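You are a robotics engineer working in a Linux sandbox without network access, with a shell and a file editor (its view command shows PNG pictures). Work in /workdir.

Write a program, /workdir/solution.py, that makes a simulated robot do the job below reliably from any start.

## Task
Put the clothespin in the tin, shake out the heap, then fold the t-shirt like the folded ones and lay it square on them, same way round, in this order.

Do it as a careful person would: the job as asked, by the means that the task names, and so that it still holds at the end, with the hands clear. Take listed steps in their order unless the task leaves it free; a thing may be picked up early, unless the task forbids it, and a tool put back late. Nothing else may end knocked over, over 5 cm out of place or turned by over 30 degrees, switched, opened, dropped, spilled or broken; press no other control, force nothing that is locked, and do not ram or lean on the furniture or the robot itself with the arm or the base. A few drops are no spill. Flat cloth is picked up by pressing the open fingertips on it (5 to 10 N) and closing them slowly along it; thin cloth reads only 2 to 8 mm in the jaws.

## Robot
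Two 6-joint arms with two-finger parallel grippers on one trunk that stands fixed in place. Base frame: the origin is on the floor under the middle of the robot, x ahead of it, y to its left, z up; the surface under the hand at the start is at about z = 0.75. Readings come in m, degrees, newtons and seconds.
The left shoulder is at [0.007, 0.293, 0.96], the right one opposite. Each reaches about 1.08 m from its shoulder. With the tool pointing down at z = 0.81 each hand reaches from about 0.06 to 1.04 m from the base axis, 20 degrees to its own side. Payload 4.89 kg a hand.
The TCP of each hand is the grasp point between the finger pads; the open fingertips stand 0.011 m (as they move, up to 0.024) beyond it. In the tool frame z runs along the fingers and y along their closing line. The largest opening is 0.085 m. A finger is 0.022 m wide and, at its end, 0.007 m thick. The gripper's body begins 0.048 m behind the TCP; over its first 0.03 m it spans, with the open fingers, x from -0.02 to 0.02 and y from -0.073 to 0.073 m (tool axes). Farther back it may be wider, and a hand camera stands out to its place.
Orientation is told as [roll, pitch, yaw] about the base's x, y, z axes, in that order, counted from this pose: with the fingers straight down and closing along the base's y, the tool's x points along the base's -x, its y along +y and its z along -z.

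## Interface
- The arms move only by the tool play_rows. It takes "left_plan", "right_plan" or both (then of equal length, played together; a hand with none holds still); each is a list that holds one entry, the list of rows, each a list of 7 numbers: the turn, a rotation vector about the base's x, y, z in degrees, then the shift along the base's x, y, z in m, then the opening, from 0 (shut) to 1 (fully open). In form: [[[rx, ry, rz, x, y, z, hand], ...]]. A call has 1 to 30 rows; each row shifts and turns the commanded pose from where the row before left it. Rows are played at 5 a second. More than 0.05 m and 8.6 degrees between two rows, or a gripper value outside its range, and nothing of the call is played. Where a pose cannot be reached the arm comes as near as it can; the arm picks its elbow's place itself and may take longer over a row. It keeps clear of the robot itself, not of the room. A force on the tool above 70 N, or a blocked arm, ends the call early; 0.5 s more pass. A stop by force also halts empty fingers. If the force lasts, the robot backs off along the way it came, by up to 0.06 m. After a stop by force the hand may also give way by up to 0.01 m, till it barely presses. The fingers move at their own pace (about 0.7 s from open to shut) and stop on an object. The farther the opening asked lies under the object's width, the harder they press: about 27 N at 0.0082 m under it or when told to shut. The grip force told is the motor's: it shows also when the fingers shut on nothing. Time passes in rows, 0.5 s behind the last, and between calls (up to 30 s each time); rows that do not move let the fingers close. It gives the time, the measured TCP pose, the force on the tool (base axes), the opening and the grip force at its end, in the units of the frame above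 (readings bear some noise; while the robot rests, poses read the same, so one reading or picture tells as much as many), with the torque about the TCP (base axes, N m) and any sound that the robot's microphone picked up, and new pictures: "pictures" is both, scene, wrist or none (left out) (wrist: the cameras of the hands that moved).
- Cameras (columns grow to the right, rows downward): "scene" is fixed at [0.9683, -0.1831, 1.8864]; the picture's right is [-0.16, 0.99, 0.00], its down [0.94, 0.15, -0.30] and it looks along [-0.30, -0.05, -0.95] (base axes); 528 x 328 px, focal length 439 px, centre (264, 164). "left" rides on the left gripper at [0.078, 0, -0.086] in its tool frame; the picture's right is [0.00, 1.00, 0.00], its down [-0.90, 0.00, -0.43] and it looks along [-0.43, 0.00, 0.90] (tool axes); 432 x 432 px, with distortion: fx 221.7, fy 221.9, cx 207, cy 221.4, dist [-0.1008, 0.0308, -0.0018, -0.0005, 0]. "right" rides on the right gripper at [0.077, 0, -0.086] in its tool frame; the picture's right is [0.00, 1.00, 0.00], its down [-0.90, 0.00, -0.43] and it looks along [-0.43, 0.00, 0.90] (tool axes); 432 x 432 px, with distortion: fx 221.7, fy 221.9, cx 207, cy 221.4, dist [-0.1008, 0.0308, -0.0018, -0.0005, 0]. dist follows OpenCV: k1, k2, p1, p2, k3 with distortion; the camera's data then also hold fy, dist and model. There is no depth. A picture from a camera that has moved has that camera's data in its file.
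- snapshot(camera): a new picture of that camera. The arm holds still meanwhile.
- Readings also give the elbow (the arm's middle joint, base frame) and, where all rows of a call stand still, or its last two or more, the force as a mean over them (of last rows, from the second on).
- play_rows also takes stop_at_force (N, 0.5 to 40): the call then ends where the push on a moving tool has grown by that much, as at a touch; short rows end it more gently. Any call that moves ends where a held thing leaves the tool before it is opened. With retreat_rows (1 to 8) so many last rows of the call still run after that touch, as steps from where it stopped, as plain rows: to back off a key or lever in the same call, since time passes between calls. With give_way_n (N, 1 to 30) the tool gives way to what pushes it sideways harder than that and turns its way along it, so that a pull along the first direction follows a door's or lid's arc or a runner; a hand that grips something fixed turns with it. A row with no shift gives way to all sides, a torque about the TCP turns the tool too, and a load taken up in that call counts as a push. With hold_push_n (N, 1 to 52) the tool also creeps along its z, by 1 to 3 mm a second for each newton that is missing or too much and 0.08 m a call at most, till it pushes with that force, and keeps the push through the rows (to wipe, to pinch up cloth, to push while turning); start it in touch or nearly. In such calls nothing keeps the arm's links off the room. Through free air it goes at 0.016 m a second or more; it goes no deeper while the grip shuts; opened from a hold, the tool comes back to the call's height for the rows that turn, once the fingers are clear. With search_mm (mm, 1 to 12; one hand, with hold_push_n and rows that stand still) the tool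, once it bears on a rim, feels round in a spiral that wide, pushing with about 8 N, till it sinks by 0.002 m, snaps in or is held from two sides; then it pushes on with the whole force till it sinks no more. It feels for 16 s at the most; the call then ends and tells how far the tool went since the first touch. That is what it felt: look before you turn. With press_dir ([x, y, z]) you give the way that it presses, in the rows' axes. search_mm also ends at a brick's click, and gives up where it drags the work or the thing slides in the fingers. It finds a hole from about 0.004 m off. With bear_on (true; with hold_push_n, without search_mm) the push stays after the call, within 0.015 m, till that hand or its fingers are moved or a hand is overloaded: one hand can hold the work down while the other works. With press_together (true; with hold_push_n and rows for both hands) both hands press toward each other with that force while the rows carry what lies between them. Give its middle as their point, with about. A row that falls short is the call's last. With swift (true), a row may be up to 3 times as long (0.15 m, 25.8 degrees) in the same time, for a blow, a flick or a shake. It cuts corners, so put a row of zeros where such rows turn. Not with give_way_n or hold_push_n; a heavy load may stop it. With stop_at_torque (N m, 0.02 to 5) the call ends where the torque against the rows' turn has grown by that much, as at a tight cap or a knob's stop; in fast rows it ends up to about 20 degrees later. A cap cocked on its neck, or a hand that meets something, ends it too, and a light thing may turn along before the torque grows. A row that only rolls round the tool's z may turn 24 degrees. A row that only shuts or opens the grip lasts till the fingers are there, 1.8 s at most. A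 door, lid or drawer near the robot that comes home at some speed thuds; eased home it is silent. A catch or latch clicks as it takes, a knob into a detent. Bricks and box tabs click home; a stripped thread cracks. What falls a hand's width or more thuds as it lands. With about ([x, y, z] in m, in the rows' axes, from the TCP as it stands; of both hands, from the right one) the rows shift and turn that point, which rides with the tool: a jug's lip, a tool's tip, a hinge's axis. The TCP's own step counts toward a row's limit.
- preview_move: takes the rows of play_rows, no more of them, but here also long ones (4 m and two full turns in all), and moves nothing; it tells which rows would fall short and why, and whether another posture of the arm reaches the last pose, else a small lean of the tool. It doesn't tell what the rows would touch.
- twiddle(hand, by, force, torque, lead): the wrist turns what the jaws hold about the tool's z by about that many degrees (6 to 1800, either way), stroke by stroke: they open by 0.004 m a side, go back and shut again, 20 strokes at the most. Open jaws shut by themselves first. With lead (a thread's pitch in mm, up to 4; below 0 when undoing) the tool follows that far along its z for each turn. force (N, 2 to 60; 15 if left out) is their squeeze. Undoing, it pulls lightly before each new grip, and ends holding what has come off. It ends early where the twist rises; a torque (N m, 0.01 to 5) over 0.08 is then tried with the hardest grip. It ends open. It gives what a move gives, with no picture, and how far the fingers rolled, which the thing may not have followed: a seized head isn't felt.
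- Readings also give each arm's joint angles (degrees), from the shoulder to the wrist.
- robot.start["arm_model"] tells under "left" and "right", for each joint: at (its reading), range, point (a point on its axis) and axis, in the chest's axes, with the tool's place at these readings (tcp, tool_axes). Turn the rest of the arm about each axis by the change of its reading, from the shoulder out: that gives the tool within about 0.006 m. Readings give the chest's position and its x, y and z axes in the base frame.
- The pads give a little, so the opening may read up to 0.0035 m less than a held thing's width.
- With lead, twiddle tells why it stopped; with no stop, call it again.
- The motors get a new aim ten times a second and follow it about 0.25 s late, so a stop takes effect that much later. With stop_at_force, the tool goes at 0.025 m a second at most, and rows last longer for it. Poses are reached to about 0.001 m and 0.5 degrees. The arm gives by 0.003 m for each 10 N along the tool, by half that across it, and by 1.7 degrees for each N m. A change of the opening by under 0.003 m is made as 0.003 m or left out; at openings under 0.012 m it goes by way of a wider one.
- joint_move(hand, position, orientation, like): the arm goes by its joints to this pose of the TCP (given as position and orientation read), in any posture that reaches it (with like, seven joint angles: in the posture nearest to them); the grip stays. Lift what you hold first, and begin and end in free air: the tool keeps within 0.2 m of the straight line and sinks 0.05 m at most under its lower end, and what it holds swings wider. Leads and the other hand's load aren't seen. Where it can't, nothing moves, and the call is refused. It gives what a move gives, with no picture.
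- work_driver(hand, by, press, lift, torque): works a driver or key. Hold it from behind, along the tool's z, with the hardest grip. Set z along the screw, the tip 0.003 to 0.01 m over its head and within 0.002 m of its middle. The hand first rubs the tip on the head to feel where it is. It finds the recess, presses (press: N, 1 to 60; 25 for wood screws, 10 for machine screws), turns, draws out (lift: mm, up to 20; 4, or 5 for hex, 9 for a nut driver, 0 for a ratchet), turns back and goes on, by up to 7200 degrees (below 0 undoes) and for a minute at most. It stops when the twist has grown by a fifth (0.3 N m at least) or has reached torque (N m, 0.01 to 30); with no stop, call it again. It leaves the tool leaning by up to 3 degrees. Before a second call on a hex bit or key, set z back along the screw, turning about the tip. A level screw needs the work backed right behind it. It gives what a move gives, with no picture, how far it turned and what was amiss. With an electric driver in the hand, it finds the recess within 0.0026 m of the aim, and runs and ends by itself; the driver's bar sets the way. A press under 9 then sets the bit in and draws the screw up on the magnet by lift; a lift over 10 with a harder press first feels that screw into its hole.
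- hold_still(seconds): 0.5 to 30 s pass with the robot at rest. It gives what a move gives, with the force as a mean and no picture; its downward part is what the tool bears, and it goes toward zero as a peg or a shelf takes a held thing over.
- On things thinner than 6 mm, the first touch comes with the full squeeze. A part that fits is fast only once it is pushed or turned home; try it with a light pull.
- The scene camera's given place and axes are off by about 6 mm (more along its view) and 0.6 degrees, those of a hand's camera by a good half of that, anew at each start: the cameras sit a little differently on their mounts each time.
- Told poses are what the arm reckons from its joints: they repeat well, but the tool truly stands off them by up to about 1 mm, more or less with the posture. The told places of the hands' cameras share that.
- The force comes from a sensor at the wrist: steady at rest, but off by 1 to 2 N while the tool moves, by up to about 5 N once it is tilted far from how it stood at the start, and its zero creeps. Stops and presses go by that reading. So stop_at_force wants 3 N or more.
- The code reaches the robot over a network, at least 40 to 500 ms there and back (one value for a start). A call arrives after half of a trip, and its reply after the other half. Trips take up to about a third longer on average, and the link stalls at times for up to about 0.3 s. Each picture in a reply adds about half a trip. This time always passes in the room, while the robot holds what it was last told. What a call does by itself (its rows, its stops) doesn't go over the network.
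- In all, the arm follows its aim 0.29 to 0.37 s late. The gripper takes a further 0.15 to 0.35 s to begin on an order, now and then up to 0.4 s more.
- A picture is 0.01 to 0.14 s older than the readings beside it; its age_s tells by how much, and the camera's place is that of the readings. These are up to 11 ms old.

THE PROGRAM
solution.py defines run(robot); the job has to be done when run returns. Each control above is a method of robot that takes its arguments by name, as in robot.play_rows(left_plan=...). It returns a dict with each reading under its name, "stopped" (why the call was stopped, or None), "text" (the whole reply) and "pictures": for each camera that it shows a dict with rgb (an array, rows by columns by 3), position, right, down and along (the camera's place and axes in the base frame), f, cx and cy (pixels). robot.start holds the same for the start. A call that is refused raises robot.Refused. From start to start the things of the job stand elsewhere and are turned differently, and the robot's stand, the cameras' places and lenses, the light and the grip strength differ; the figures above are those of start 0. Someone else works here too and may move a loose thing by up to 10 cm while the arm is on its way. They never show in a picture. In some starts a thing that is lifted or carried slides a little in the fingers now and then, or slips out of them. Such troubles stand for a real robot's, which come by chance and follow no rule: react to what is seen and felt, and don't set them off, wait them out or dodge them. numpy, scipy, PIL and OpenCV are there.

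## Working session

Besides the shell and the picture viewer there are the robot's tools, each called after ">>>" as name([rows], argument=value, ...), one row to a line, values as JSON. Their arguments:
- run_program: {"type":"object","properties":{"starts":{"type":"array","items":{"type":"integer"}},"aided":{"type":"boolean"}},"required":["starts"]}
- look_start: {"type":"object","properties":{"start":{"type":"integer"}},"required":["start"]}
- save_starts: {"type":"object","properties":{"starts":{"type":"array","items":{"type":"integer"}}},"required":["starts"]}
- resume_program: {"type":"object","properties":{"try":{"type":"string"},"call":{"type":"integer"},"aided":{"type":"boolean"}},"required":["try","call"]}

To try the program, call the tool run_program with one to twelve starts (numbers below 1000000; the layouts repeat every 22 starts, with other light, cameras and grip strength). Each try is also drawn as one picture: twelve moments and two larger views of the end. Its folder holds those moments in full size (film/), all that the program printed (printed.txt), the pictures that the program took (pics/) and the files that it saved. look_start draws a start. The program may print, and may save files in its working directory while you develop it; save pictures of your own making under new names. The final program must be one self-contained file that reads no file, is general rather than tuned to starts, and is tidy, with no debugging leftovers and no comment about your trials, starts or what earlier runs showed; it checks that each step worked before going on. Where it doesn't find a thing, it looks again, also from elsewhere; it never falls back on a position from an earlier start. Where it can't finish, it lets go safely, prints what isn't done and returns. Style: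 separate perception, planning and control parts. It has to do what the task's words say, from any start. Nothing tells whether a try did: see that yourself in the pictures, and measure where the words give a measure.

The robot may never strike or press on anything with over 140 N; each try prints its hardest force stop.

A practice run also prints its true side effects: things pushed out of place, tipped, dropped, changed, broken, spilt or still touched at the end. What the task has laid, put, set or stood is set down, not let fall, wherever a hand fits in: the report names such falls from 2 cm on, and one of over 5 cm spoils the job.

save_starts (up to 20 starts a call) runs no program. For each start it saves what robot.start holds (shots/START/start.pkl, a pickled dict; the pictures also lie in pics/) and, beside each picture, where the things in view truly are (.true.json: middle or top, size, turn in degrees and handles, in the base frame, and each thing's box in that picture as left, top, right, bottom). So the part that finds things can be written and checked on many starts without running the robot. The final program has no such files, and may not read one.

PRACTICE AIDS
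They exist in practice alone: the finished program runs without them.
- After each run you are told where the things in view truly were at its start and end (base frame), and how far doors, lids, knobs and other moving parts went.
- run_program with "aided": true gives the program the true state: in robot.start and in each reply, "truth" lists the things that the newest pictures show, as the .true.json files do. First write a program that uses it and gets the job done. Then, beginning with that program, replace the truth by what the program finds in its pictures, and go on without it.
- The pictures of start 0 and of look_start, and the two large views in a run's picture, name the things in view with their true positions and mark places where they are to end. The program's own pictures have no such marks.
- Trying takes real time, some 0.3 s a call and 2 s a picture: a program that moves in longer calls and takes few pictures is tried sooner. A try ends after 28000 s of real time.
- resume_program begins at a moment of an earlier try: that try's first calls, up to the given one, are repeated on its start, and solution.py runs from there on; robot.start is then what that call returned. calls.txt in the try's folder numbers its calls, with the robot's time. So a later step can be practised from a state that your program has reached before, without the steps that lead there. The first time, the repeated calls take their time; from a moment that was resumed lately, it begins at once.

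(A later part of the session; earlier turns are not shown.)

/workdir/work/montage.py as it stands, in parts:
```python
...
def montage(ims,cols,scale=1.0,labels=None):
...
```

View /workdir/work/m1.png

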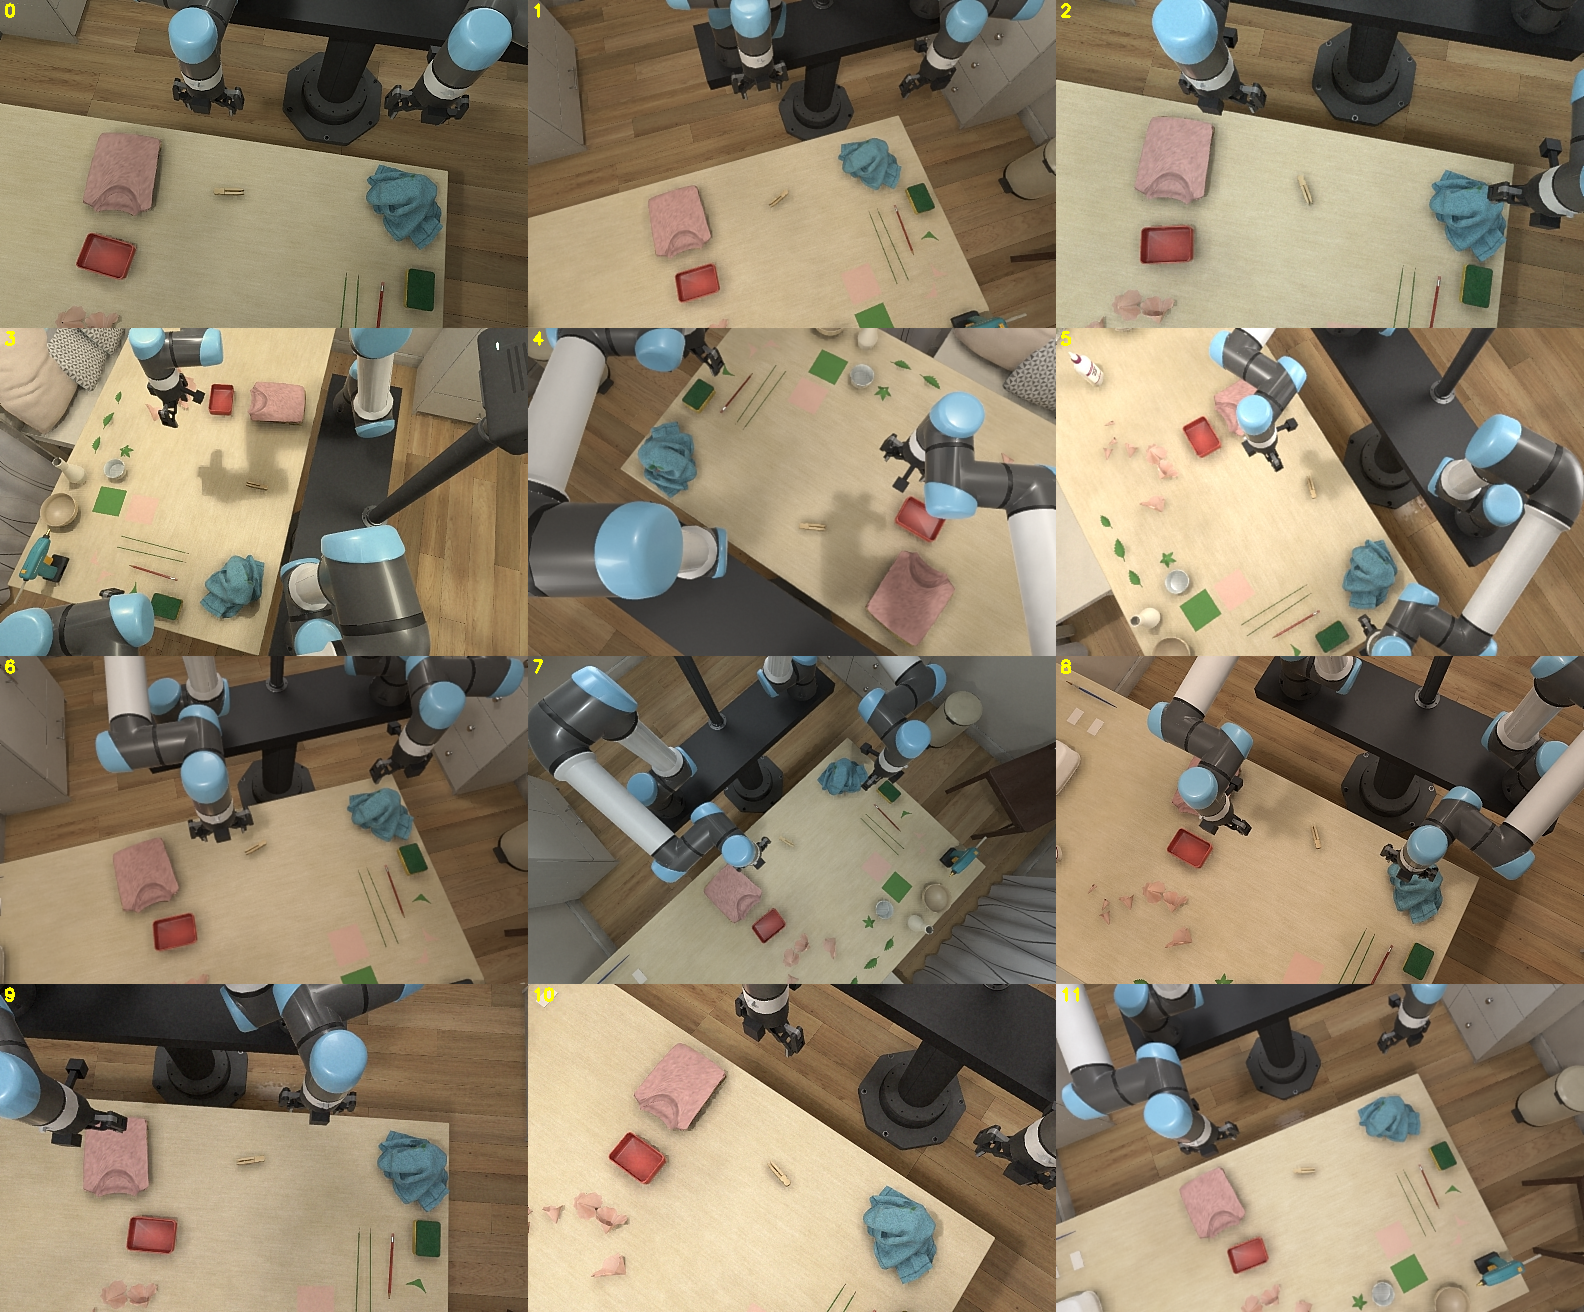

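View /workdir/work/m2.png

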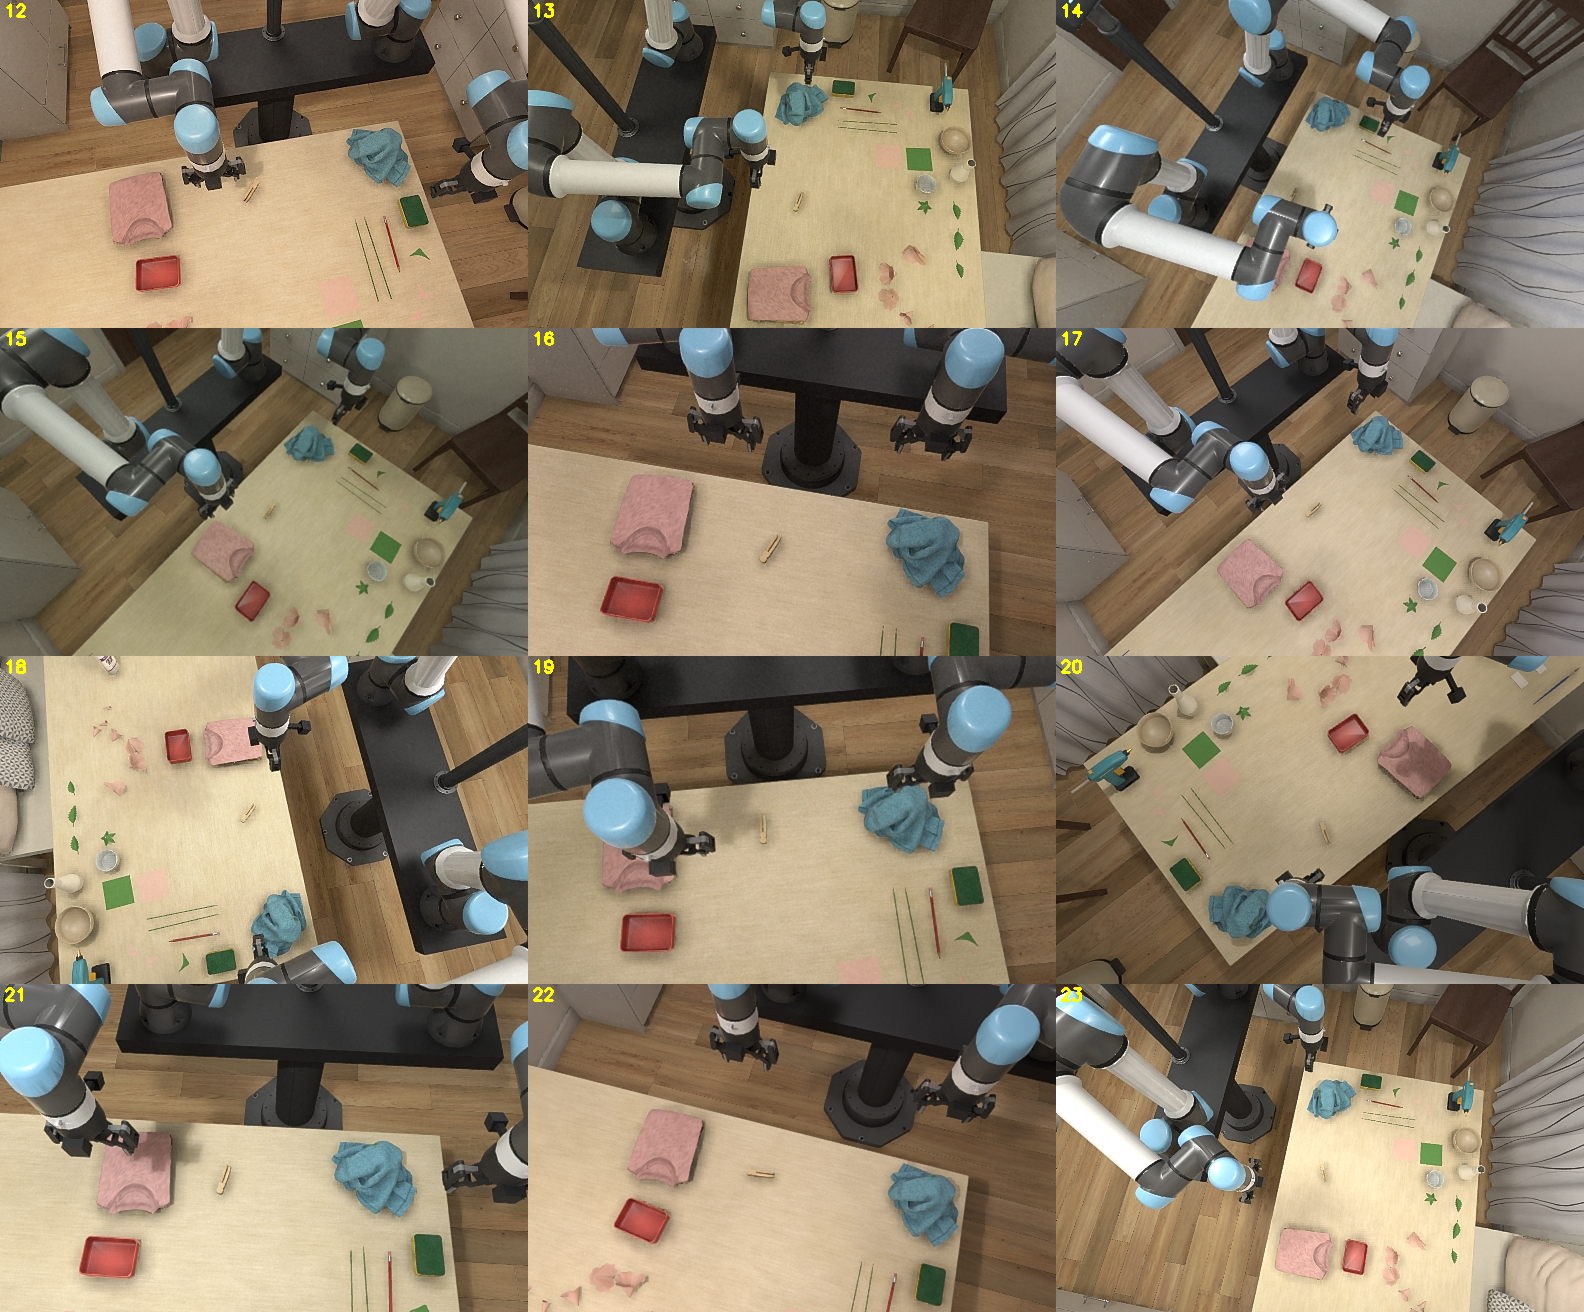

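```bash
cd /workdir; python3 -c "
import pickle,json,numpy as np
for s in range(40):
    d=pickle.load(open(f'shots/{s}/start.pkl','rb'))
    th={}
    for c in ['left','right','scene']:
        t=json.load(open(f'shots/{s}/pics/000_{c}.true.json'))['things']
        for x in t:
            k=x['name']
            if k=='folded t-shirt': k+=str(x['centre'][2]>0.77)
            th[k]=x
    p=th.get('clothespin',{});t=th.get('peg tin',{});b=th.get('blue t-shirt',{});f=th.get('folded t-shirtTrue',{});g=th.get('folded t-shirtFalse',{})
    print(s,'peg',p.get('centre'),p.get('yaw'),'tin',t.get('top'),t.get('yaw'),'heap',b.get('centre'),'pile',f.get('centre'),f.get('yaw'),g.get('centre'),g.get('yaw'), set(th)-{'clothespin','peg tin','blue t-shirt','folded t-shirtTrue','folded t-shirtFalse'})
for s in range(40):
    d=pickle.load(open(f'shots/{s}/start.pkl','rb'))
    t=json.load(open(f'shots/{s}/pics/000_scene.true.json'))['things']
    b=[x for x in t if x['name']=='blue t-shirt'][0]
    c=np.array(b['centre'])
    print(s,np.round(np.array(b['own_corners'])-c,3)[:,:2].tolist(),np.round(np.array(b['neck'])-c,3),b['top_z'],b['lies_open'], d['left_position'],d['left_orientation'],d['right_position'],d['right_orientation'], d['pictures']['scene']['position'],d['pictures']['scene']['f'])
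"

```

```text
0 peg [0.696, -0.314, 0.758] -82.0 tin [0.913, -0.587, 0.754] -97.0 heap [0.653, 0.151, 0.782] pile [0.696, -0.597, 0.781] -87.0 [0.696, -0.605, 0.76] -90.0 set()
1 peg [0.676, -0.416, 0.758] 114.0 tin [0.867, -0.736, 0.754] -91.0 heap [0.644, -0.066, 0.782] pile None None None None {'sponge'}
2 peg [0.665, -0.111, 0.758] -148.0 tin [0.868, -0.422, 0.754] -77.0 heap [0.642, 0.311, 0.782] pile [0.653, -0.455, 0.781] -87.0 [0.655, -0.461, 0.76] -89.0 {'rose stem', 'pencil', 'sponge', 'paper offcut'}
3 peg [0.339, -0.027, 0.758] -178.0 tin [0.568, -0.342, 0.754] -79.0 heap [0.319, 0.332, 0.782] pile None None None None {'paper calyx', 'flattened three-petal cone', 'glue dish', 'narrow three-petal cone', 'wide three-petal cone', 'paper offcut', 'pencil', 'sponge', 'paper square', 'tin', 'rose stem'}
4 peg [0.363, 0.117, 0.758] 118.0 tin [0.554, -0.137, 0.754] -88.0 heap [0.297, 0.602, 0.782] pile [0.349, -0.218, 0.781] -94.0 [0.347, -0.231, 0.76] -97.0 {'flattened three-petal cone', 'narrow three-petal cone', 'wide three-petal cone', 'paper offcut', 'pencil', 'sponge', 'paper square', 'tin', 'rose stem'}
5 peg [0.476, 0.046, 0.758] 74.0 tin [0.71, -0.3, 0.754] -90.0 heap [0.459, 0.399, 0.782] pile [0.513, -0.322, 0.781] -88.0 [0.512, -0.33, 0.76] -91.0 {'paper offcut', 'sponge', 'pencil', 'tin', 'rose stem'}
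6 peg [0.55, -0.242, 0.758] 107.0 tin [0.755, -0.545, 0.754] -92.0 heap [0.538, 0.208, 0.782] pile [0.557, -0.611, 0.781] -83.0 [0.559, -0.616, 0.76] -86.0 {'paper offcut', 'sponge', 'pencil', 'tin', 'rose stem'}
7 peg [0.558, -0.155, 0.758] -164.0 tin [0.765, -0.46, 0.754] -96.0 heap [0.519, 0.247, 0.782] pile [0.561, -0.478, 0.781] -86.0 [0.563, -0.484, 0.76] -89.0 {'paper offcut', 'sponge', 'pencil', 'tin', 'rose stem'}
8 peg [0.524, -0.11, 0.758] 43.0 tin [0.754, -0.453, 0.754] -90.0 heap [0.508, 0.245, 0.782] pile [0.552, -0.513, 0.781] -83.0 [0.554, -0.517, 0.76] -85.0 {'wide three-petal cone', 'paper offcut', 'sponge', 'pencil', 'tin', 'rose stem'}
9 peg [0.488, 0.305, 0.758] 102.0 tin [0.711, 0.053, 0.754] -91.0 heap [0.479, 0.763, 0.782] pile [0.506, -0.065, 0.781] -85.0 [0.508, -0.071, 0.76] -87.0 {'tin'}
10 peg [0.725, -0.177, 0.758] 77.0 tin [0.908, -0.502, 0.754] -90.0 heap [0.669, 0.162, 0.782] pile [0.691, -0.535, 0.781] -89.0 [0.69, -0.544, 0.76] -92.0 set()
11 peg [0.766, -0.137, 0.758] -111.0 tin [0.962, -0.431, 0.754] -93.0 heap [0.713, 0.232, 0.782] pile [0.748, -0.482, 0.781] -85.0 [0.75, -0.488, 0.76] -88.0 set()
12 peg [0.508, -0.189, 0.758] 140.0 tin [0.711, -0.501, 0.754] -93.0 heap [0.457, 0.254, 0.782] pile [0.506, -0.544, 0.781] -87.0 [0.507, -0.551, 0.76] -89.0 {'glue gun trigger', 'glue gun', 'paper offcut', 'pencil', 'sponge', 'paper square', 'tin', 'rose stem'}
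13 peg [0.629, -0.221, 0.758] -104.0 tin [0.815, -0.473, 0.754] -81.0 heap [0.592, 0.205, 0.782] pile None None None None {'paper offcut', 'rose stem', 'sponge', 'pencil'}
14 peg [0.43, -0.148, 0.758] -93.0 tin [0.658, -0.435, 0.754] -87.0 heap [0.4, 0.307, 0.782] pile [0.454, -0.475, 0.781] -87.0 None None {'glue gun trigger', 'wide three-petal cone', 'paper offcut', 'pencil', 'sponge', 'paper square', 'glue gun switch', 'tin', 'rose stem'}
15 peg [0.627, -0.093, 0.758] 98.0 tin [0.814, -0.408, 0.754] -85.0 heap [0.558, 0.277, 0.782] pile [0.601, -0.344, 0.781] -82.0 [0.603, -0.348, 0.76] -84.0 {'paper offcut', 'sponge', 'pencil', 'tin', 'rose stem'}
16 peg [0.671, -0.03, 0.758] -22.0 tin [0.857, -0.327, 0.754] -89.0 heap [0.598, 0.355, 0.782] pile [0.644, -0.341, 0.781] -87.0 [0.645, -0.348, 0.76] -89.0 set()
17 peg [0.586, -0.092, 0.758] -92.0 tin [0.815, -0.361, 0.754] -95.0 heap [0.546, 0.352, 0.782] pile [0.601, -0.438, 0.781] -88.0 [0.6, -0.446, 0.76] -91.0 {'tin'}
18 peg [0.64, -0.034, 0.758] 44.0 tin [0.857, -0.342, 0.754] -92.0 heap [0.603, 0.37, 0.782] pile [0.65, -0.32, 0.781] -94.0 [0.648, -0.332, 0.76] -97.0 {'rose stem', 'pencil', 'sponge', 'paper offcut'}
19 peg [0.52, -0.049, 0.758] -2.0 tin [0.757, -0.349, 0.754] -95.0 heap [0.52, 0.316, 0.782] pile [0.546, -0.368, 0.781] -92.0 [0.545, -0.379, 0.76] -94.0 {'rose stem', 'tin', 'sponge', 'pencil'}
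20 peg [0.441, 0.399, 0.758] -19.0 tin [0.664, 0.12, 0.754] -93.0 heap [0.401, 0.773, 0.782] pile [0.447, 0.009, 0.781] -83.0 [0.449, 0.004, 0.76] -86.0 {'narrow three-petal cone', 'tin', 'wide three-petal cone'}
21 peg [0.554, -0.205, 0.758] -13.0 tin [0.769, -0.456, 0.754] -91.0 heap [0.518, 0.18, 0.782] pile [0.553, -0.428, 0.781] -86.0 [0.555, -0.435, 0.76] -89.0 {'wide three-petal cone', 'paper offcut', 'sponge', 'pencil', 'tin', 'rose stem'}
22 peg [0.696, -0.313, 0.758] -82.0 tin [0.913, -0.587, 0.754] -97.0 heap [0.653, 0.151, 0.782] pile [0.696, -0.597, 0.781] -87.0 [0.696, -0.604, 0.76] -90.0 set()
23 peg [0.676, -0.416, 0.758] 114.0 tin [0.867, -0.736, 0.754] -91.0 heap [0.644, -0.066, 0.782] pile [0.66, -0.756, 0.781] -89.0 [0.659, -0.765, 0.76] -92.0 {'sponge', 'pencil'}
24 peg [0.665, -0.111, 0.758] -148.0 tin [0.868, -0.422, 0.754] -77.0 heap [0.642, 0.311, 0.782] pile [0.653, -0.455, 0.781] -87.0 [0.655, -0.461, 0.76] -89.0 {'tin', 'pencil', 'sponge', 'paper offcut'}
25 peg [0.339, -0.027, 0.758] -178.0 tin [0.568, -0.342, 0.754] -79.0 heap [0.319, 0.332, 0.782] pile None None None None {'glue gun trigger', 'paper calyx', 'glue dish', 'wide three-petal cone', 'paper offcut', 'pencil', 'sponge', 'paper square', 'tin', 'rose stem'}
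26 peg [0.363, 0.117, 0.758] 118.0 tin [0.554, -0.137, 0.754] -88.0 heap [0.297, 0.602, 0.782] pile [0.349, -0.218, 0.781] -94.0 [0.347, -0.231, 0.76] -97.0 {'wide three-petal cone', 'paper offcut', 'sponge', 'pencil', 'tin', 'rose stem'}
27 peg [0.476, 0.046, 0.758] 74.0 tin [0.71, -0.3, 0.754] -90.0 heap [0.459, 0.399, 0.782] pile [0.513, -0.322, 0.781] -88.0 [0.512, -0.33, 0.76] -91.0 {'paper offcut', 'sponge', 'pencil', 'tin', 'rose stem'}
28 peg [0.55, -0.242, 0.758] 107.0 tin [0.755, -0.545, 0.754] -92.0 heap [0.538, 0.208, 0.782] pile [0.557, -0.611, 0.781] -83.0 [0.559, -0.616, 0.76] -86.0 {'flattened three-petal cone', 'narrow three-petal cone', 'wide three-petal cone', 'sponge', 'pencil', 'tin'}
29 peg [0.558, -0.155, 0.758] -164.0 tin [0.765, -0.46, 0.754] -96.0 heap [0.519, 0.247, 0.782] pile [0.561, -0.477, 0.781] -86.0 [0.563, -0.484, 0.76] -89.0 {'rose stem', 'pencil', 'sponge', 'paper offcut'}
30 peg [0.524, -0.11, 0.758] 43.0 tin [0.754, -0.453, 0.754] -90.0 heap [0.508, 0.245, 0.782] pile [0.552, -0.513, 0.781] -83.0 [0.554, -0.517, 0.76] -85.0 {'rose stem', 'tin', 'sponge', 'pencil'}
31 peg [0.488, 0.305, 0.758] 102.0 tin [0.711, 0.053, 0.754] -91.0 heap [0.479, 0.763, 0.782] pile [0.506, -0.065, 0.781] -85.0 [0.508, -0.071, 0.76] -87.0 {'tin'}
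32 peg [0.725, -0.177, 0.758] 77.0 tin [0.908, -0.502, 0.754] -90.0 heap [0.669, 0.162, 0.782] pile [0.691, -0.535, 0.781] -89.0 None None {'sponge', 'pencil'}
33 peg [0.766, -0.137, 0.758] -111.0 tin [0.962, -0.431, 0.754] -93.0 heap [0.713, 0.232, 0.782] pile [0.748, -0.482, 0.781] -85.0 [0.75, -0.488, 0.76] -88.0 set()
34 peg [0.508, -0.189, 0.758] 140.0 tin [0.711, -0.501, 0.754] -93.0 heap [0.457, 0.254, 0.782] pile [0.506, -0.544, 0.781] -87.0 [0.507, -0.551, 0.76] -89.0 {'paper offcut', 'sponge', 'pencil', 'tin', 'rose stem'}
35 peg [0.629, -0.221, 0.758] -104.0 tin [0.815, -0.473, 0.754] -81.0 heap [0.592, 0.205, 0.782] pile [0.601, -0.563, 0.781] -83.0 [0.603, -0.567, 0.76] -86.0 {'tin', 'wide three-petal cone', 'sponge', 'pencil'}
36 peg [0.43, -0.148, 0.758] -93.0 tin [0.658, -0.435, 0.754] -87.0 heap [0.4, 0.307, 0.782] pile [0.454, -0.475, 0.781] -87.0 [0.455, -0.482, 0.76] -90.0 {'paper calyx', 'flattened three-petal cone', 'narrow three-petal cone', 'wide three-petal cone', 'paper offcut', 'pencil', 'sponge', 'paper square', 'tin', 'rose stem'}
37 peg [0.627, -0.093, 0.758] 98.0 tin [0.814, -0.408, 0.754] -85.0 heap [0.558, 0.277, 0.782] pile [0.601, -0.344, 0.781] -82.0 [0.603, -0.348, 0.76] -84.0 {'tin', 'sponge', 'pencil'}
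38 peg [0.671, -0.03, 0.758] -22.0 tin [0.857, -0.327, 0.754] -89.0 heap [0.598, 0.355, 0.782] pile [0.644, -0.341, 0.781] -87.0 [0.645, -0.348, 0.76] -89.0 {'tin', 'sponge'}
39 peg [0.586, -0.092, 0.758] -92.0 tin [0.815, -0.361, 0.754] -95.0 heap [0.546, 0.352, 0.782] pile [0.601, -0.438, 0.781] -88.0 [0.6, -0.446, 0.76] -91.0 {'tin', 'sponge', 'pencil'}
0 [[0.005, -0.079], [-0.004, -0.007], [0.098, 0.05], [-0.077, -0.056]] [ 0.022  0.084 -0.027] 0.861 0.2 [0.5561, 0.0692, 1.0822] [0.0, 0.0, 0.0] [0.5741, -0.3572, 1.0144] [0.2, 0.1, -0.3] [ 0.9683 -0.1831  1.8864] 439.2
1 [[0.004, -0.079], [-0.004, -0.007], [0.098, 0.049], [-0.077, -0.055]] [ 0.023  0.084 -0.027] 0.861 0.21 [0.5575, 0.058, 1.0438] [0.0, 0.0, 0.0] [0.4601, -0.3891, 1.0987] [-0.2, -0.1, 0.0] [ 0.9729 -0.4608  1.8777] 328.8
2 [[0.003, -0.079], [-0.004, -0.007], [0.099, 0.047], [-0.078, -0.053]] [ 0.024  0.083 -0.027] 0.861 0.2 [0.656, 0.3059, 1.0733] [-0.1, -0.1, 0.0] [0.5747, -0.2607, 1.1032] [0.0, 0.0, 0.0] [ 0.8149 -0.0382  1.8925] 438.4
3 [[0.027, -0.075], [-0.001, -0.007], [0.081, 0.075], [-0.058, -0.074]] [-0.002  0.087 -0.027] 0.861 0.21 [0.5232, 0.4818, 1.1173] [0.0, 0.0, 0.0] [0.5899, -0.0972, 1.0491] [0.0, 0.0, 0.0] [0.2164 0.3492 1.8838] 323.1
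4 [[0.009, -0.078], [-0.004, -0.006], [0.095, 0.055], [-0.074, -0.059]] [ 0.017  0.085 -0.027] 0.861 0.21 [0.5132, 0.5552, 1.0473] [0.0, 0.0, 0.1] [0.5603, 0.0016, 1.029] [0.0, 0.0, 0.0] [0.207  0.0787 1.8482] 367.7
5 [[0.006, -0.079], [-0.004, -0.007], [0.097, 0.051], [-0.076, -0.057]] [ 0.021  0.084 -0.027] 0.861 0.21 [0.5718, 0.5378, 1.028] [0.0, 0.0, 0.0] [0.5591, -0.0403, 1.0739] [0.0, 0.0, 0.0] [0.6283 0.3377 2.2601] 450.6
6 [[0.008, -0.078], [-0.004, -0.007], [0.096, 0.055], [-0.075, -0.058]] [ 0.018  0.085 -0.027] 0.861 0.21 [0.541, 0.1452, 1.0621] [-0.1, 0.0, -0.1] [0.597, -0.3233, 1.0843] [0.0, 0.1, 0.0] [ 0.8957 -0.2888  1.8484] 338.7
7 [[0.026, -0.075], [-0.001, -0.007], [0.082, 0.074], [-0.059, -0.073]] [ 0.     0.087 -0.027] 0.861 0.21 [0.6322, 0.1989, 1.0886] [0.1, -0.1, -0.2] [0.5318, -0.2792, 1.0156] [0.0, 0.0, 0.0] [ 0.6416 -0.201   1.9112] 253.5
8 [[0.003, -0.079], [-0.004, -0.007], [0.099, 0.048], [-0.078, -0.054]] [ 0.024  0.083 -0.027] 0.861 0.21 [0.5335, 0.1726, 1.0252] [0.0, 0.0, 0.0] [0.6591, -0.2864, 1.084] [-0.1, 0.0, 0.0] [0.7972 0.0775 2.2214] 450.6
9 [[-0.001, -0.08], [-0.004, -0.007], [0.102, 0.042], [-0.08, -0.05]] [ 0.028  0.082 -0.027] 0.861 0.2 [0.3986, 0.4406, 1.061] [0.0, 0.0, 0.0] [0.4741, 0.0158, 1.107] [-0.1, 0.0, 0.0] [0.5948 0.3558 1.845 ] 387.7
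10 [[0.022, -0.077], [-0.002, -0.008], [0.086, 0.069], [-0.063, -0.07]] [ 0.005  0.086 -0.027] 0.861 0.21 [0.5237, 0.1997, 1.1038] [0.0, 0.0, 0.0] [0.5564, -0.303, 1.0906] [0.0, 0.0, 0.0] [ 0.8827 -0.0156  1.8885] 441.4
11 [[0.025, -0.075], [-0.002, -0.007], [0.083, 0.073], [-0.06, -0.072]] [ 0.001  0.087 -0.027] 0.861 0.21 [0.559, 0.2739, 1.0305] [0.0, 0.0, 0.0] [0.6319, -0.3234, 1.0597] [0.0, 0.0, -0.1] [ 0.8912 -0.1209  1.8917] 310.0
12 [[-0.009, -0.078], [-0.004, -0.006], [0.106, 0.032], [-0.085, -0.04]] [ 0.037  0.079 -0.027] 0.861 0.21 [0.6838, 0.2917, 1.0294] [0.0, 0.0, 0.0] [0.5472, -0.271, 1.0274] [-0.1, 0.0, 0.0] [ 0.8569 -0.2012  1.852 ] 350.7
13 [[0.003, -0.079], [-0.004, -0.007], [0.099, 0.047], [-0.078, -0.053]] [ 0.024  0.083 -0.027] 0.861 0.21 [0.6221, 0.194, 1.0162] [0.0, 0.0, 0.0] [0.5075, -0.237, 1.0971] [0.0, 0.0, 0.0] [ 0.6539 -0.646   2.1566] 380.2
14 [[0.01, -0.078], [-0.004, -0.007], [0.094, 0.057], [-0.073, -0.06]] [ 0.016  0.085 -0.027] 0.861 0.21 [0.6645, 0.2319, 1.0746] [0.0, -0.1, 0.0] [0.603, -0.2131, 1.0875] [0.0, -0.1, 0.0] [ 0.587  -0.1962  1.89  ] 231.7
15 [[0.002, -0.079], [-0.004, -0.007], [0.1, 0.047], [-0.079, -0.052]] [ 0.025  0.083 -0.027] 0.861 0.21 [0.6383, 0.3176, 1.0214] [0.0, 0.0, 0.0] [0.5462, -0.2453, 1.0389] [0.0, -0.1, -0.1] [ 0.8266 -0.3534  1.8368] 255.7
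16 [[0.002, -0.079], [-0.004, -0.007], [0.1, 0.047], [-0.078, -0.053]] [ 0.025  0.083 -0.027] 0.861 0.21 [0.4955, 0.262, 1.0444] [0.0, 0.0, 0.0] [0.5444, -0.134, 1.0381] [0.0, 0.0, 0.0] [0.9968 0.0787 1.8202] 430.5
17 [[0.001, -0.079], [-0.004, -0.006], [0.101, 0.045], [-0.079, -0.051]] [ 0.026  0.083 -0.027] 0.861 0.21 [0.5168, 0.2188, 1.1131] [0.0, -0.1, 0.1] [0.522, -0.2032, 1.0355] [0.0, 0.1, 0.0] [ 0.8081 -0.2664  1.8428] 263.6
18 [[0.015, -0.078], [-0.002, -0.008], [0.092, 0.062], [-0.069, -0.065]] [ 0.012  0.086 -0.027] 0.861 0.2 [0.6695, 0.4185, 1.0631] [0.0, 0.0, 0.0] [0.5485, -0.1101, 1.0964] [0.1, -0.1, -0.1] [0.6354 0.2439 1.8814] 310.3
19 [[0.022, -0.077], [-0.002, -0.008], [0.086, 0.07], [-0.063, -0.071]] [ 0.004  0.087 -0.027] 0.861 0.21 [0.5359, 0.277, 1.0714] [0.0, 0.0, 0.0] [0.6306, -0.1895, 1.1001] [0.0, 0.0, 0.0] [0.7861 0.0029 1.8727] 437.9
20 [[0.012, -0.078], [-0.003, -0.007], [0.094, 0.058], [-0.071, -0.061]] [ 0.015  0.086 -0.027] 0.861 0.21 [0.3584, 0.5533, 1.0328] [0.0, 0.0, 0.0] [0.5604, 0.0118, 1.0913] [0.0, -0.1, 0.0] [0.3971 0.4555 1.8474] 321.1
21 [[0.015, -0.078], [-0.002, -0.007], [0.092, 0.061], [-0.069, -0.064]] [ 0.013  0.086 -0.027] 0.861 0.21 [0.6565, 0.2825, 1.0854] [0.0, -0.1, 0.0] [0.6195, -0.3915, 1.0935] [-0.2, 0.0, 0.1] [ 0.9174 -0.0788  1.8275] 437.0
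22 [[0.005, -0.079], [-0.004, -0.007], [0.098, 0.05], [-0.077, -0.056]] [ 0.022  0.084 -0.027] 0.861 0.2 [0.5555, 0.0739, 1.1046] [0.0, 0.0, 0.0] [0.5357, -0.3671, 1.0883] [0.0, 0.0, -0.1] [ 0.9786 -0.1283  1.8796] 406.8
23 [[0.004, -0.079], [-0.004, -0.007], [0.098, 0.049], [-0.077, -0.055]] [ 0.023  0.084 -0.027] 0.861 0.21 [0.5596, -0.0333, 1.0347] [0.0, 0.0, 0.0] [0.4514, -0.516, 1.0212] [0.0, 0.0, 0.0] [ 0.6791 -0.5346  1.9193] 257.1
24 [[0.003, -0.079], [-0.004, -0.007], [0.099, 0.047], [-0.078, -0.053]] [ 0.024  0.083 -0.027] 0.861 0.2 [0.6336, 0.3557, 1.0721] [-0.1, 0.0, 0.0] [0.6539, -0.2513, 1.0674] [0.0, -0.1, 0.0] [ 0.7371 -0.0724  1.9217] 307.5
25 [[0.027, -0.075], [-0.001, -0.007], [0.081, 0.075], [-0.058, -0.074]] [-0.002  0.087 -0.027] 0.861 0.21 [0.5429, 0.3747, 1.0398] [0.0, -0.1, -0.1] [0.5598, -0.0363, 1.0605] [0.0, -0.1, -0.1] [0.0964 0.0574 1.8726] 450.6
26 [[0.009, -0.078], [-0.004, -0.007], [0.095, 0.055], [-0.074, -0.059]] [ 0.018  0.085 -0.027] 0.861 0.21 [0.4216, 0.5657, 1.0808] [0.0, -0.1, 0.0] [0.4711, 0.0533, 1.071] [0.0, 0.0, 0.0] [0.5212 0.1054 1.8462] 261.5
27 [[0.006, -0.079], [-0.004, -0.007], [0.097, 0.051], [-0.076, -0.057]] [ 0.021  0.084 -0.027] 0.861 0.21 [0.5965, 0.5107, 1.0622] [0.0, 0.0, 0.0] [0.5503, -0.1043, 1.0649] [0.1, 0.0, 0.0] [0.5113 0.2454 2.2684] 450.6
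28 [[0.008, -0.078], [-0.004, -0.007], [0.096, 0.055], [-0.075, -0.058]] [ 0.018  0.085 -0.027] 0.861 0.21 [0.5524, 0.095, 1.1144] [0.0, 0.0, 0.0] [0.6887, -0.3653, 1.0331] [-0.2, -0.1, 0.0] [ 0.7892 -0.3399  1.876 ] 271.5
29 [[0.026, -0.075], [-0.001, -0.007], [0.082, 0.074], [-0.059, -0.073]] [ 0.     0.087 -0.027] 0.861 0.21 [0.5857, 0.1992, 1.0863] [0.0, 0.0, 0.0] [0.5216, -0.203, 1.0674] [0.0, 0.1, 0.1] [0.572  0.243  1.8573] 348.5
30 [[0.003, -0.079], [-0.004, -0.007], [0.099, 0.048], [-0.078, -0.054]] [ 0.024  0.083 -0.027] 0.861 0.21 [0.5263, 0.1915, 1.0412] [-0.1, 0.0, 0.0] [0.5887, -0.1965, 1.0221] [0.0, 0.0, -0.1] [ 0.7875 -0.1593  1.8747] 345.4
31 [[-0.001, -0.08], [-0.004, -0.007], [0.102, 0.042], [-0.08, -0.05]] [ 0.028  0.082 -0.027] 0.861 0.2 [0.414, 0.5128, 1.0429] [0.0, 0.0, 0.0] [0.4731, 0.0345, 1.0868] [0.0, 0.0, 0.0] [0.459  0.6623 1.7843] 268.2
32 [[0.022, -0.077], [-0.002, -0.008], [0.086, 0.069], [-0.063, -0.07]] [ 0.005  0.086 -0.027] 0.861 0.21 [0.6558, 0.2573, 1.0585] [0.0, -0.1, 0.0] [0.495, -0.2624, 1.0679] [0.0, 0.0, 0.0] [ 0.8423 -0.3471  1.8825] 254.2
33 [[0.025, -0.075], [-0.002, -0.007], [0.083, 0.073], [-0.06, -0.072]] [ 0.001  0.087 -0.027] 0.861 0.21 [0.5213, 0.2066, 1.098] [0.0, 0.1, 0.2] [0.5599, -0.2931, 1.0777] [0.0, 0.0, 0.0] [0.9624 0.2189 1.8245] 403.2
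34 [[-0.009, -0.078], [-0.004, -0.006], [0.106, 0.032], [-0.085, -0.04]] [ 0.037  0.079 -0.027] 0.861 0.21 [0.5908, 0.1452, 1.0965] [0.0, 0.0, 0.0] [0.5772, -0.3269, 1.112] [0.0, 0.0, 0.0] [0.4586 0.2466 2.2141] 423.8
35 [[0.003, -0.079], [-0.004, -0.007], [0.099, 0.047], [-0.078, -0.053]] [ 0.024  0.083 -0.027] 0.861 0.21 [0.5266, 0.1918, 1.0418] [0.0, 0.0, -0.1] [0.6656, -0.3382, 1.0711] [0.0, -0.1, 0.0] [ 0.8582 -0.2508  1.8692] 270.8
36 [[0.01, -0.078], [-0.004, -0.007], [0.094, 0.057], [-0.073, -0.06]] [ 0.016  0.085 -0.027] 0.861 0.21 [0.53, 0.1856, 1.0376] [0.3, 0.0, -0.1] [0.6501, -0.2464, 1.0171] [0.0, 0.0, 0.0] [ 0.1775 -0.0606  1.8707] 450.6
37 [[0.002, -0.079], [-0.004, -0.007], [0.1, 0.047], [-0.079, -0.052]] [ 0.025  0.083 -0.027] 0.861 0.21 [0.6147, 0.3698, 1.1015] [0.0, 0.0, -0.1] [0.6098, -0.2567, 1.0204] [0.0, 0.0, 0.0] [ 0.5287 -0.109   1.9178] 347.5
38 [[0.002, -0.079], [-0.004, -0.007], [0.1, 0.047], [-0.078, -0.053]] [ 0.025  0.083 -0.027] 0.861 0.21 [0.5418, 0.2828, 1.0408] [0.0, 0.0, 0.0] [0.6176, -0.1576, 1.0729] [0.0, 0.0, 0.0] [ 0.9514 -0.1727  1.8233] 313.6
39 [[0.001, -0.079], [-0.004, -0.006], [0.101, 0.045], [-0.079, -0.051]] [ 0.026  0.083 -0.027] 0.861 0.21 [0.6052, 0.2572, 1.1108] [0.0, 0.0, 0.0] [0.6238, -0.1357, 1.0307] [0.2, 0.1, 0.0] [0.9673 0.004  1.8188] 450.6
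```

```bash
cd /workdir; cat > work/geo.py <<'E'
import numpy as np, cv2, json, pickle
def load_pic(png):
    d=json.load(open(png[:-4]+'.json'))
    for k in ('position','right','down','along','dist'):
        if k in d: d[k]=np.array(d[k],float)
    d['rgb']=cv2.imread(png)[:,:,::-1].copy()
    return d
def project(pic,P):
    P=np.asarray(P,float)
    d=P-pic['position']
    z=d@pic['along']; z=np.where(z<1e-3,1e-3,z)
    x=d@pic['right']/z; y=d@pic['down']/z
    if pic.get('dist') is not None:
        k1,k2,p1,p2,k3=pic['dist']; r2=x*x+y*y
        s=1+k1*r2+k2*r2*r2+k3*r2**3
        x,y=x*s+2*p1*x*y+p2*(r2+2*x*x), y*s+p1*(r2+2*y*y)+2*p2*x*y
    return np.stack([pic['cx']+pic['f']*x,pic['cy']+pic.get('fy',pic['f'])*y],-1)
def ortho(pic,c,half,res,z=0.75,hy=None):
    "top view: up = +x, left = +y"
    hy=hy or half
    xs=c[0]+half-np.arange(int(2*half/res))*res
    ys=c[1]+hy-np.arange(int(2*hy/res))*res
    X,Y=np.meshgrid(xs,ys,indexing='ij')
    uv=project(pic,np.stack([X,Y,np.full_like(X,z)],-1)).astype(np.float32)
    return cv2.remap(pic['rgb'],uv[...,0],uv[...,1],cv2.INTER_CUBIC)
E
cat > work/t1.py <<'E'
import sys; sys.path.insert(0,'work')
from geo import *; from montage import montage
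ims=[]
for s in [0,2,10,16,19,21]:
    d=pickle.load(open(f'shots/{s}/start.pkl','rb'))
    t=json.load(open(f'shots/{s}/pics/000_scene.true.json'))['things']
    b=[x for x in t if x['name']=='blue t-shirt'][0]
    ims.append(ortho(d['pictures']['scene'],b['centre'],0.16,0.0007,0.78)[:,:,::-1])
cv2.imwrite('work/o.png',montage(ims,3))
ims=[]
for s in [0,2,10,16,22,38]:
    d=pickle.load(open(f'shots/{s}/start.pkl','rb'))
    t=json.load(open(f'shots/{s}/pics/000_scene.true.json'))['things']
    b=[x for x in t if x['name']=='folded t-shirt'][0]
    ims.append(ortho(d['pictures']['scene'],b['centre'],0.16,0.0007,0.79)[:,:,::-1])
cv2.imwrite('work/o2.png',montage(ims,3))
E
python3 work/t1.py
```

```text
(no output)
```

View /workdir/work/o.png

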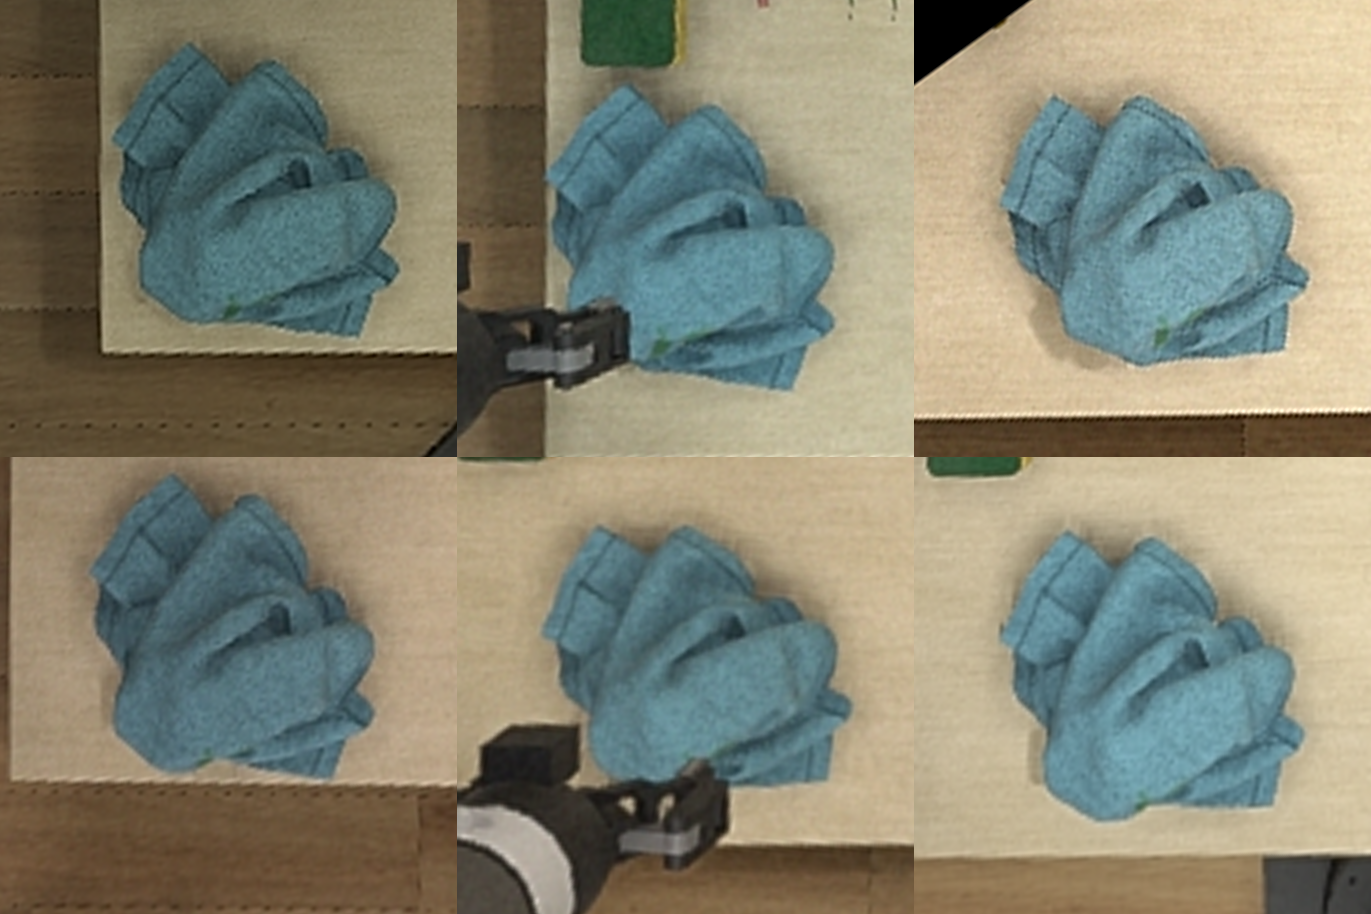

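View /workdir/work/o2.png

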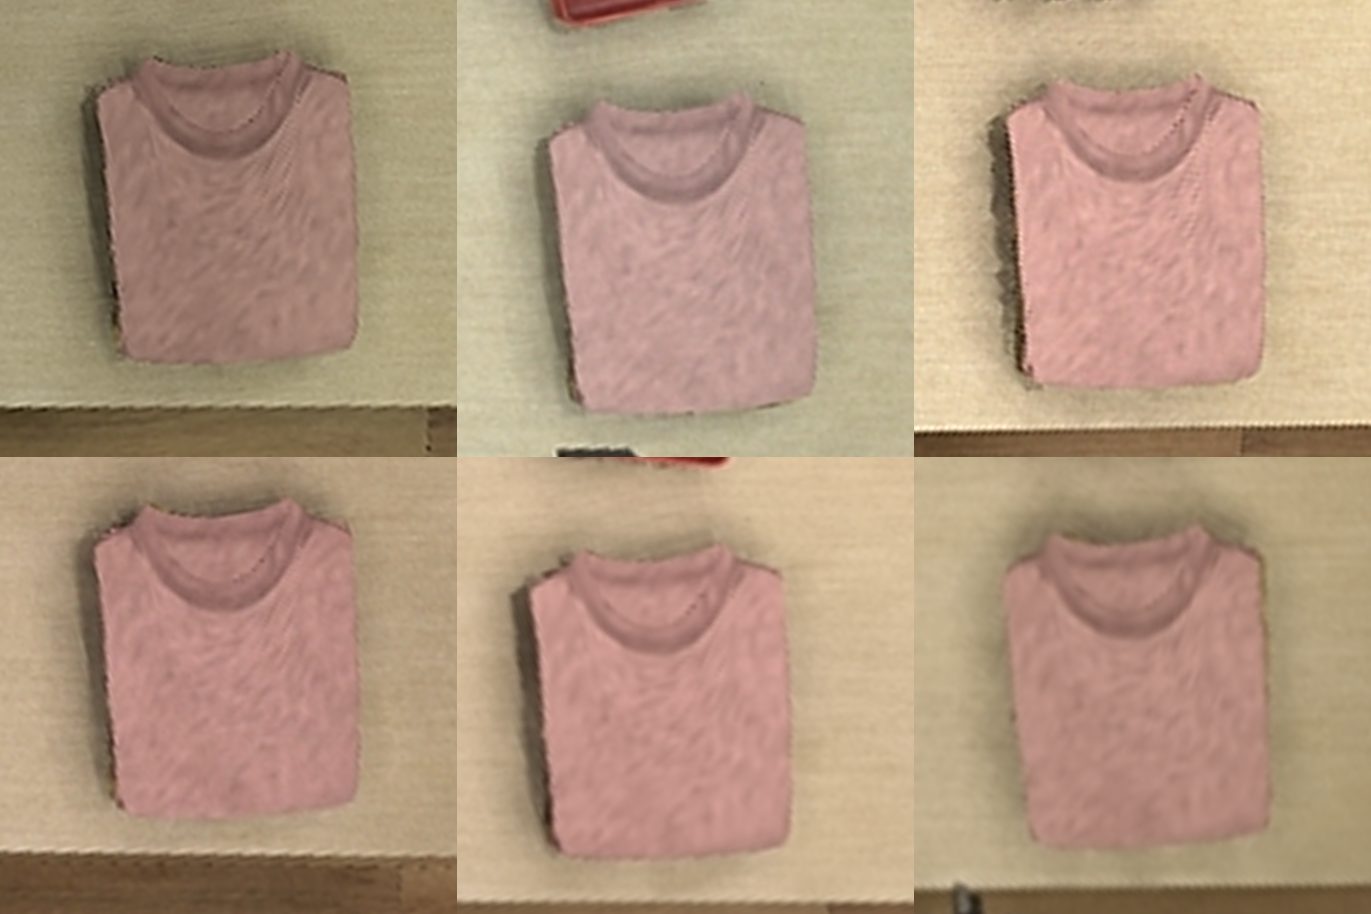

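>>> look_start(start=5)

```text
t: 0.0
left_position: [0.5718, 0.5378, 1.028]
left_orientation: [0.0, 0.0, 0.0]
left_force: [0.0, 0.0, 0.0]
left_torque: [0.0, 0.0, 0.0]
left_opening: 0.0852
left_finger_force: 0.0
left_joint angles: [-27.8, 4.4, 0.0, 102.4, 106.8, 90.0, -27.8]
left_elbow: [0.0919, 0.4289, 1.3841]
right_position: [0.5591, -0.0403, 1.0739]
right_orientation: [0.0, 0.0, 0.0]
right_force: [0.0, 0.0, 0.0]
right_torque: [0.0, 0.0, 0.0]
right_opening: 0.0852
right_finger_force: 0.0
right_joint angles: [24.9, 16.9, 0.0, 80.5, 97.4, 90.0, 25.0]
right_elbow: [0.1689, -0.361, 1.3671]
chest position: [0.0001, 0.0001, 0.9602]
chest axes: [[1.0, -0.0002, 0.0], [0.0002, 1.0, 0.0], [0.0, 0.0, 1.0]]
pictures: runs/003_start5/pics/000_scene.png, runs/003_start5/pics/000_right.png, runs/003_start5/pics/000_left.png
```

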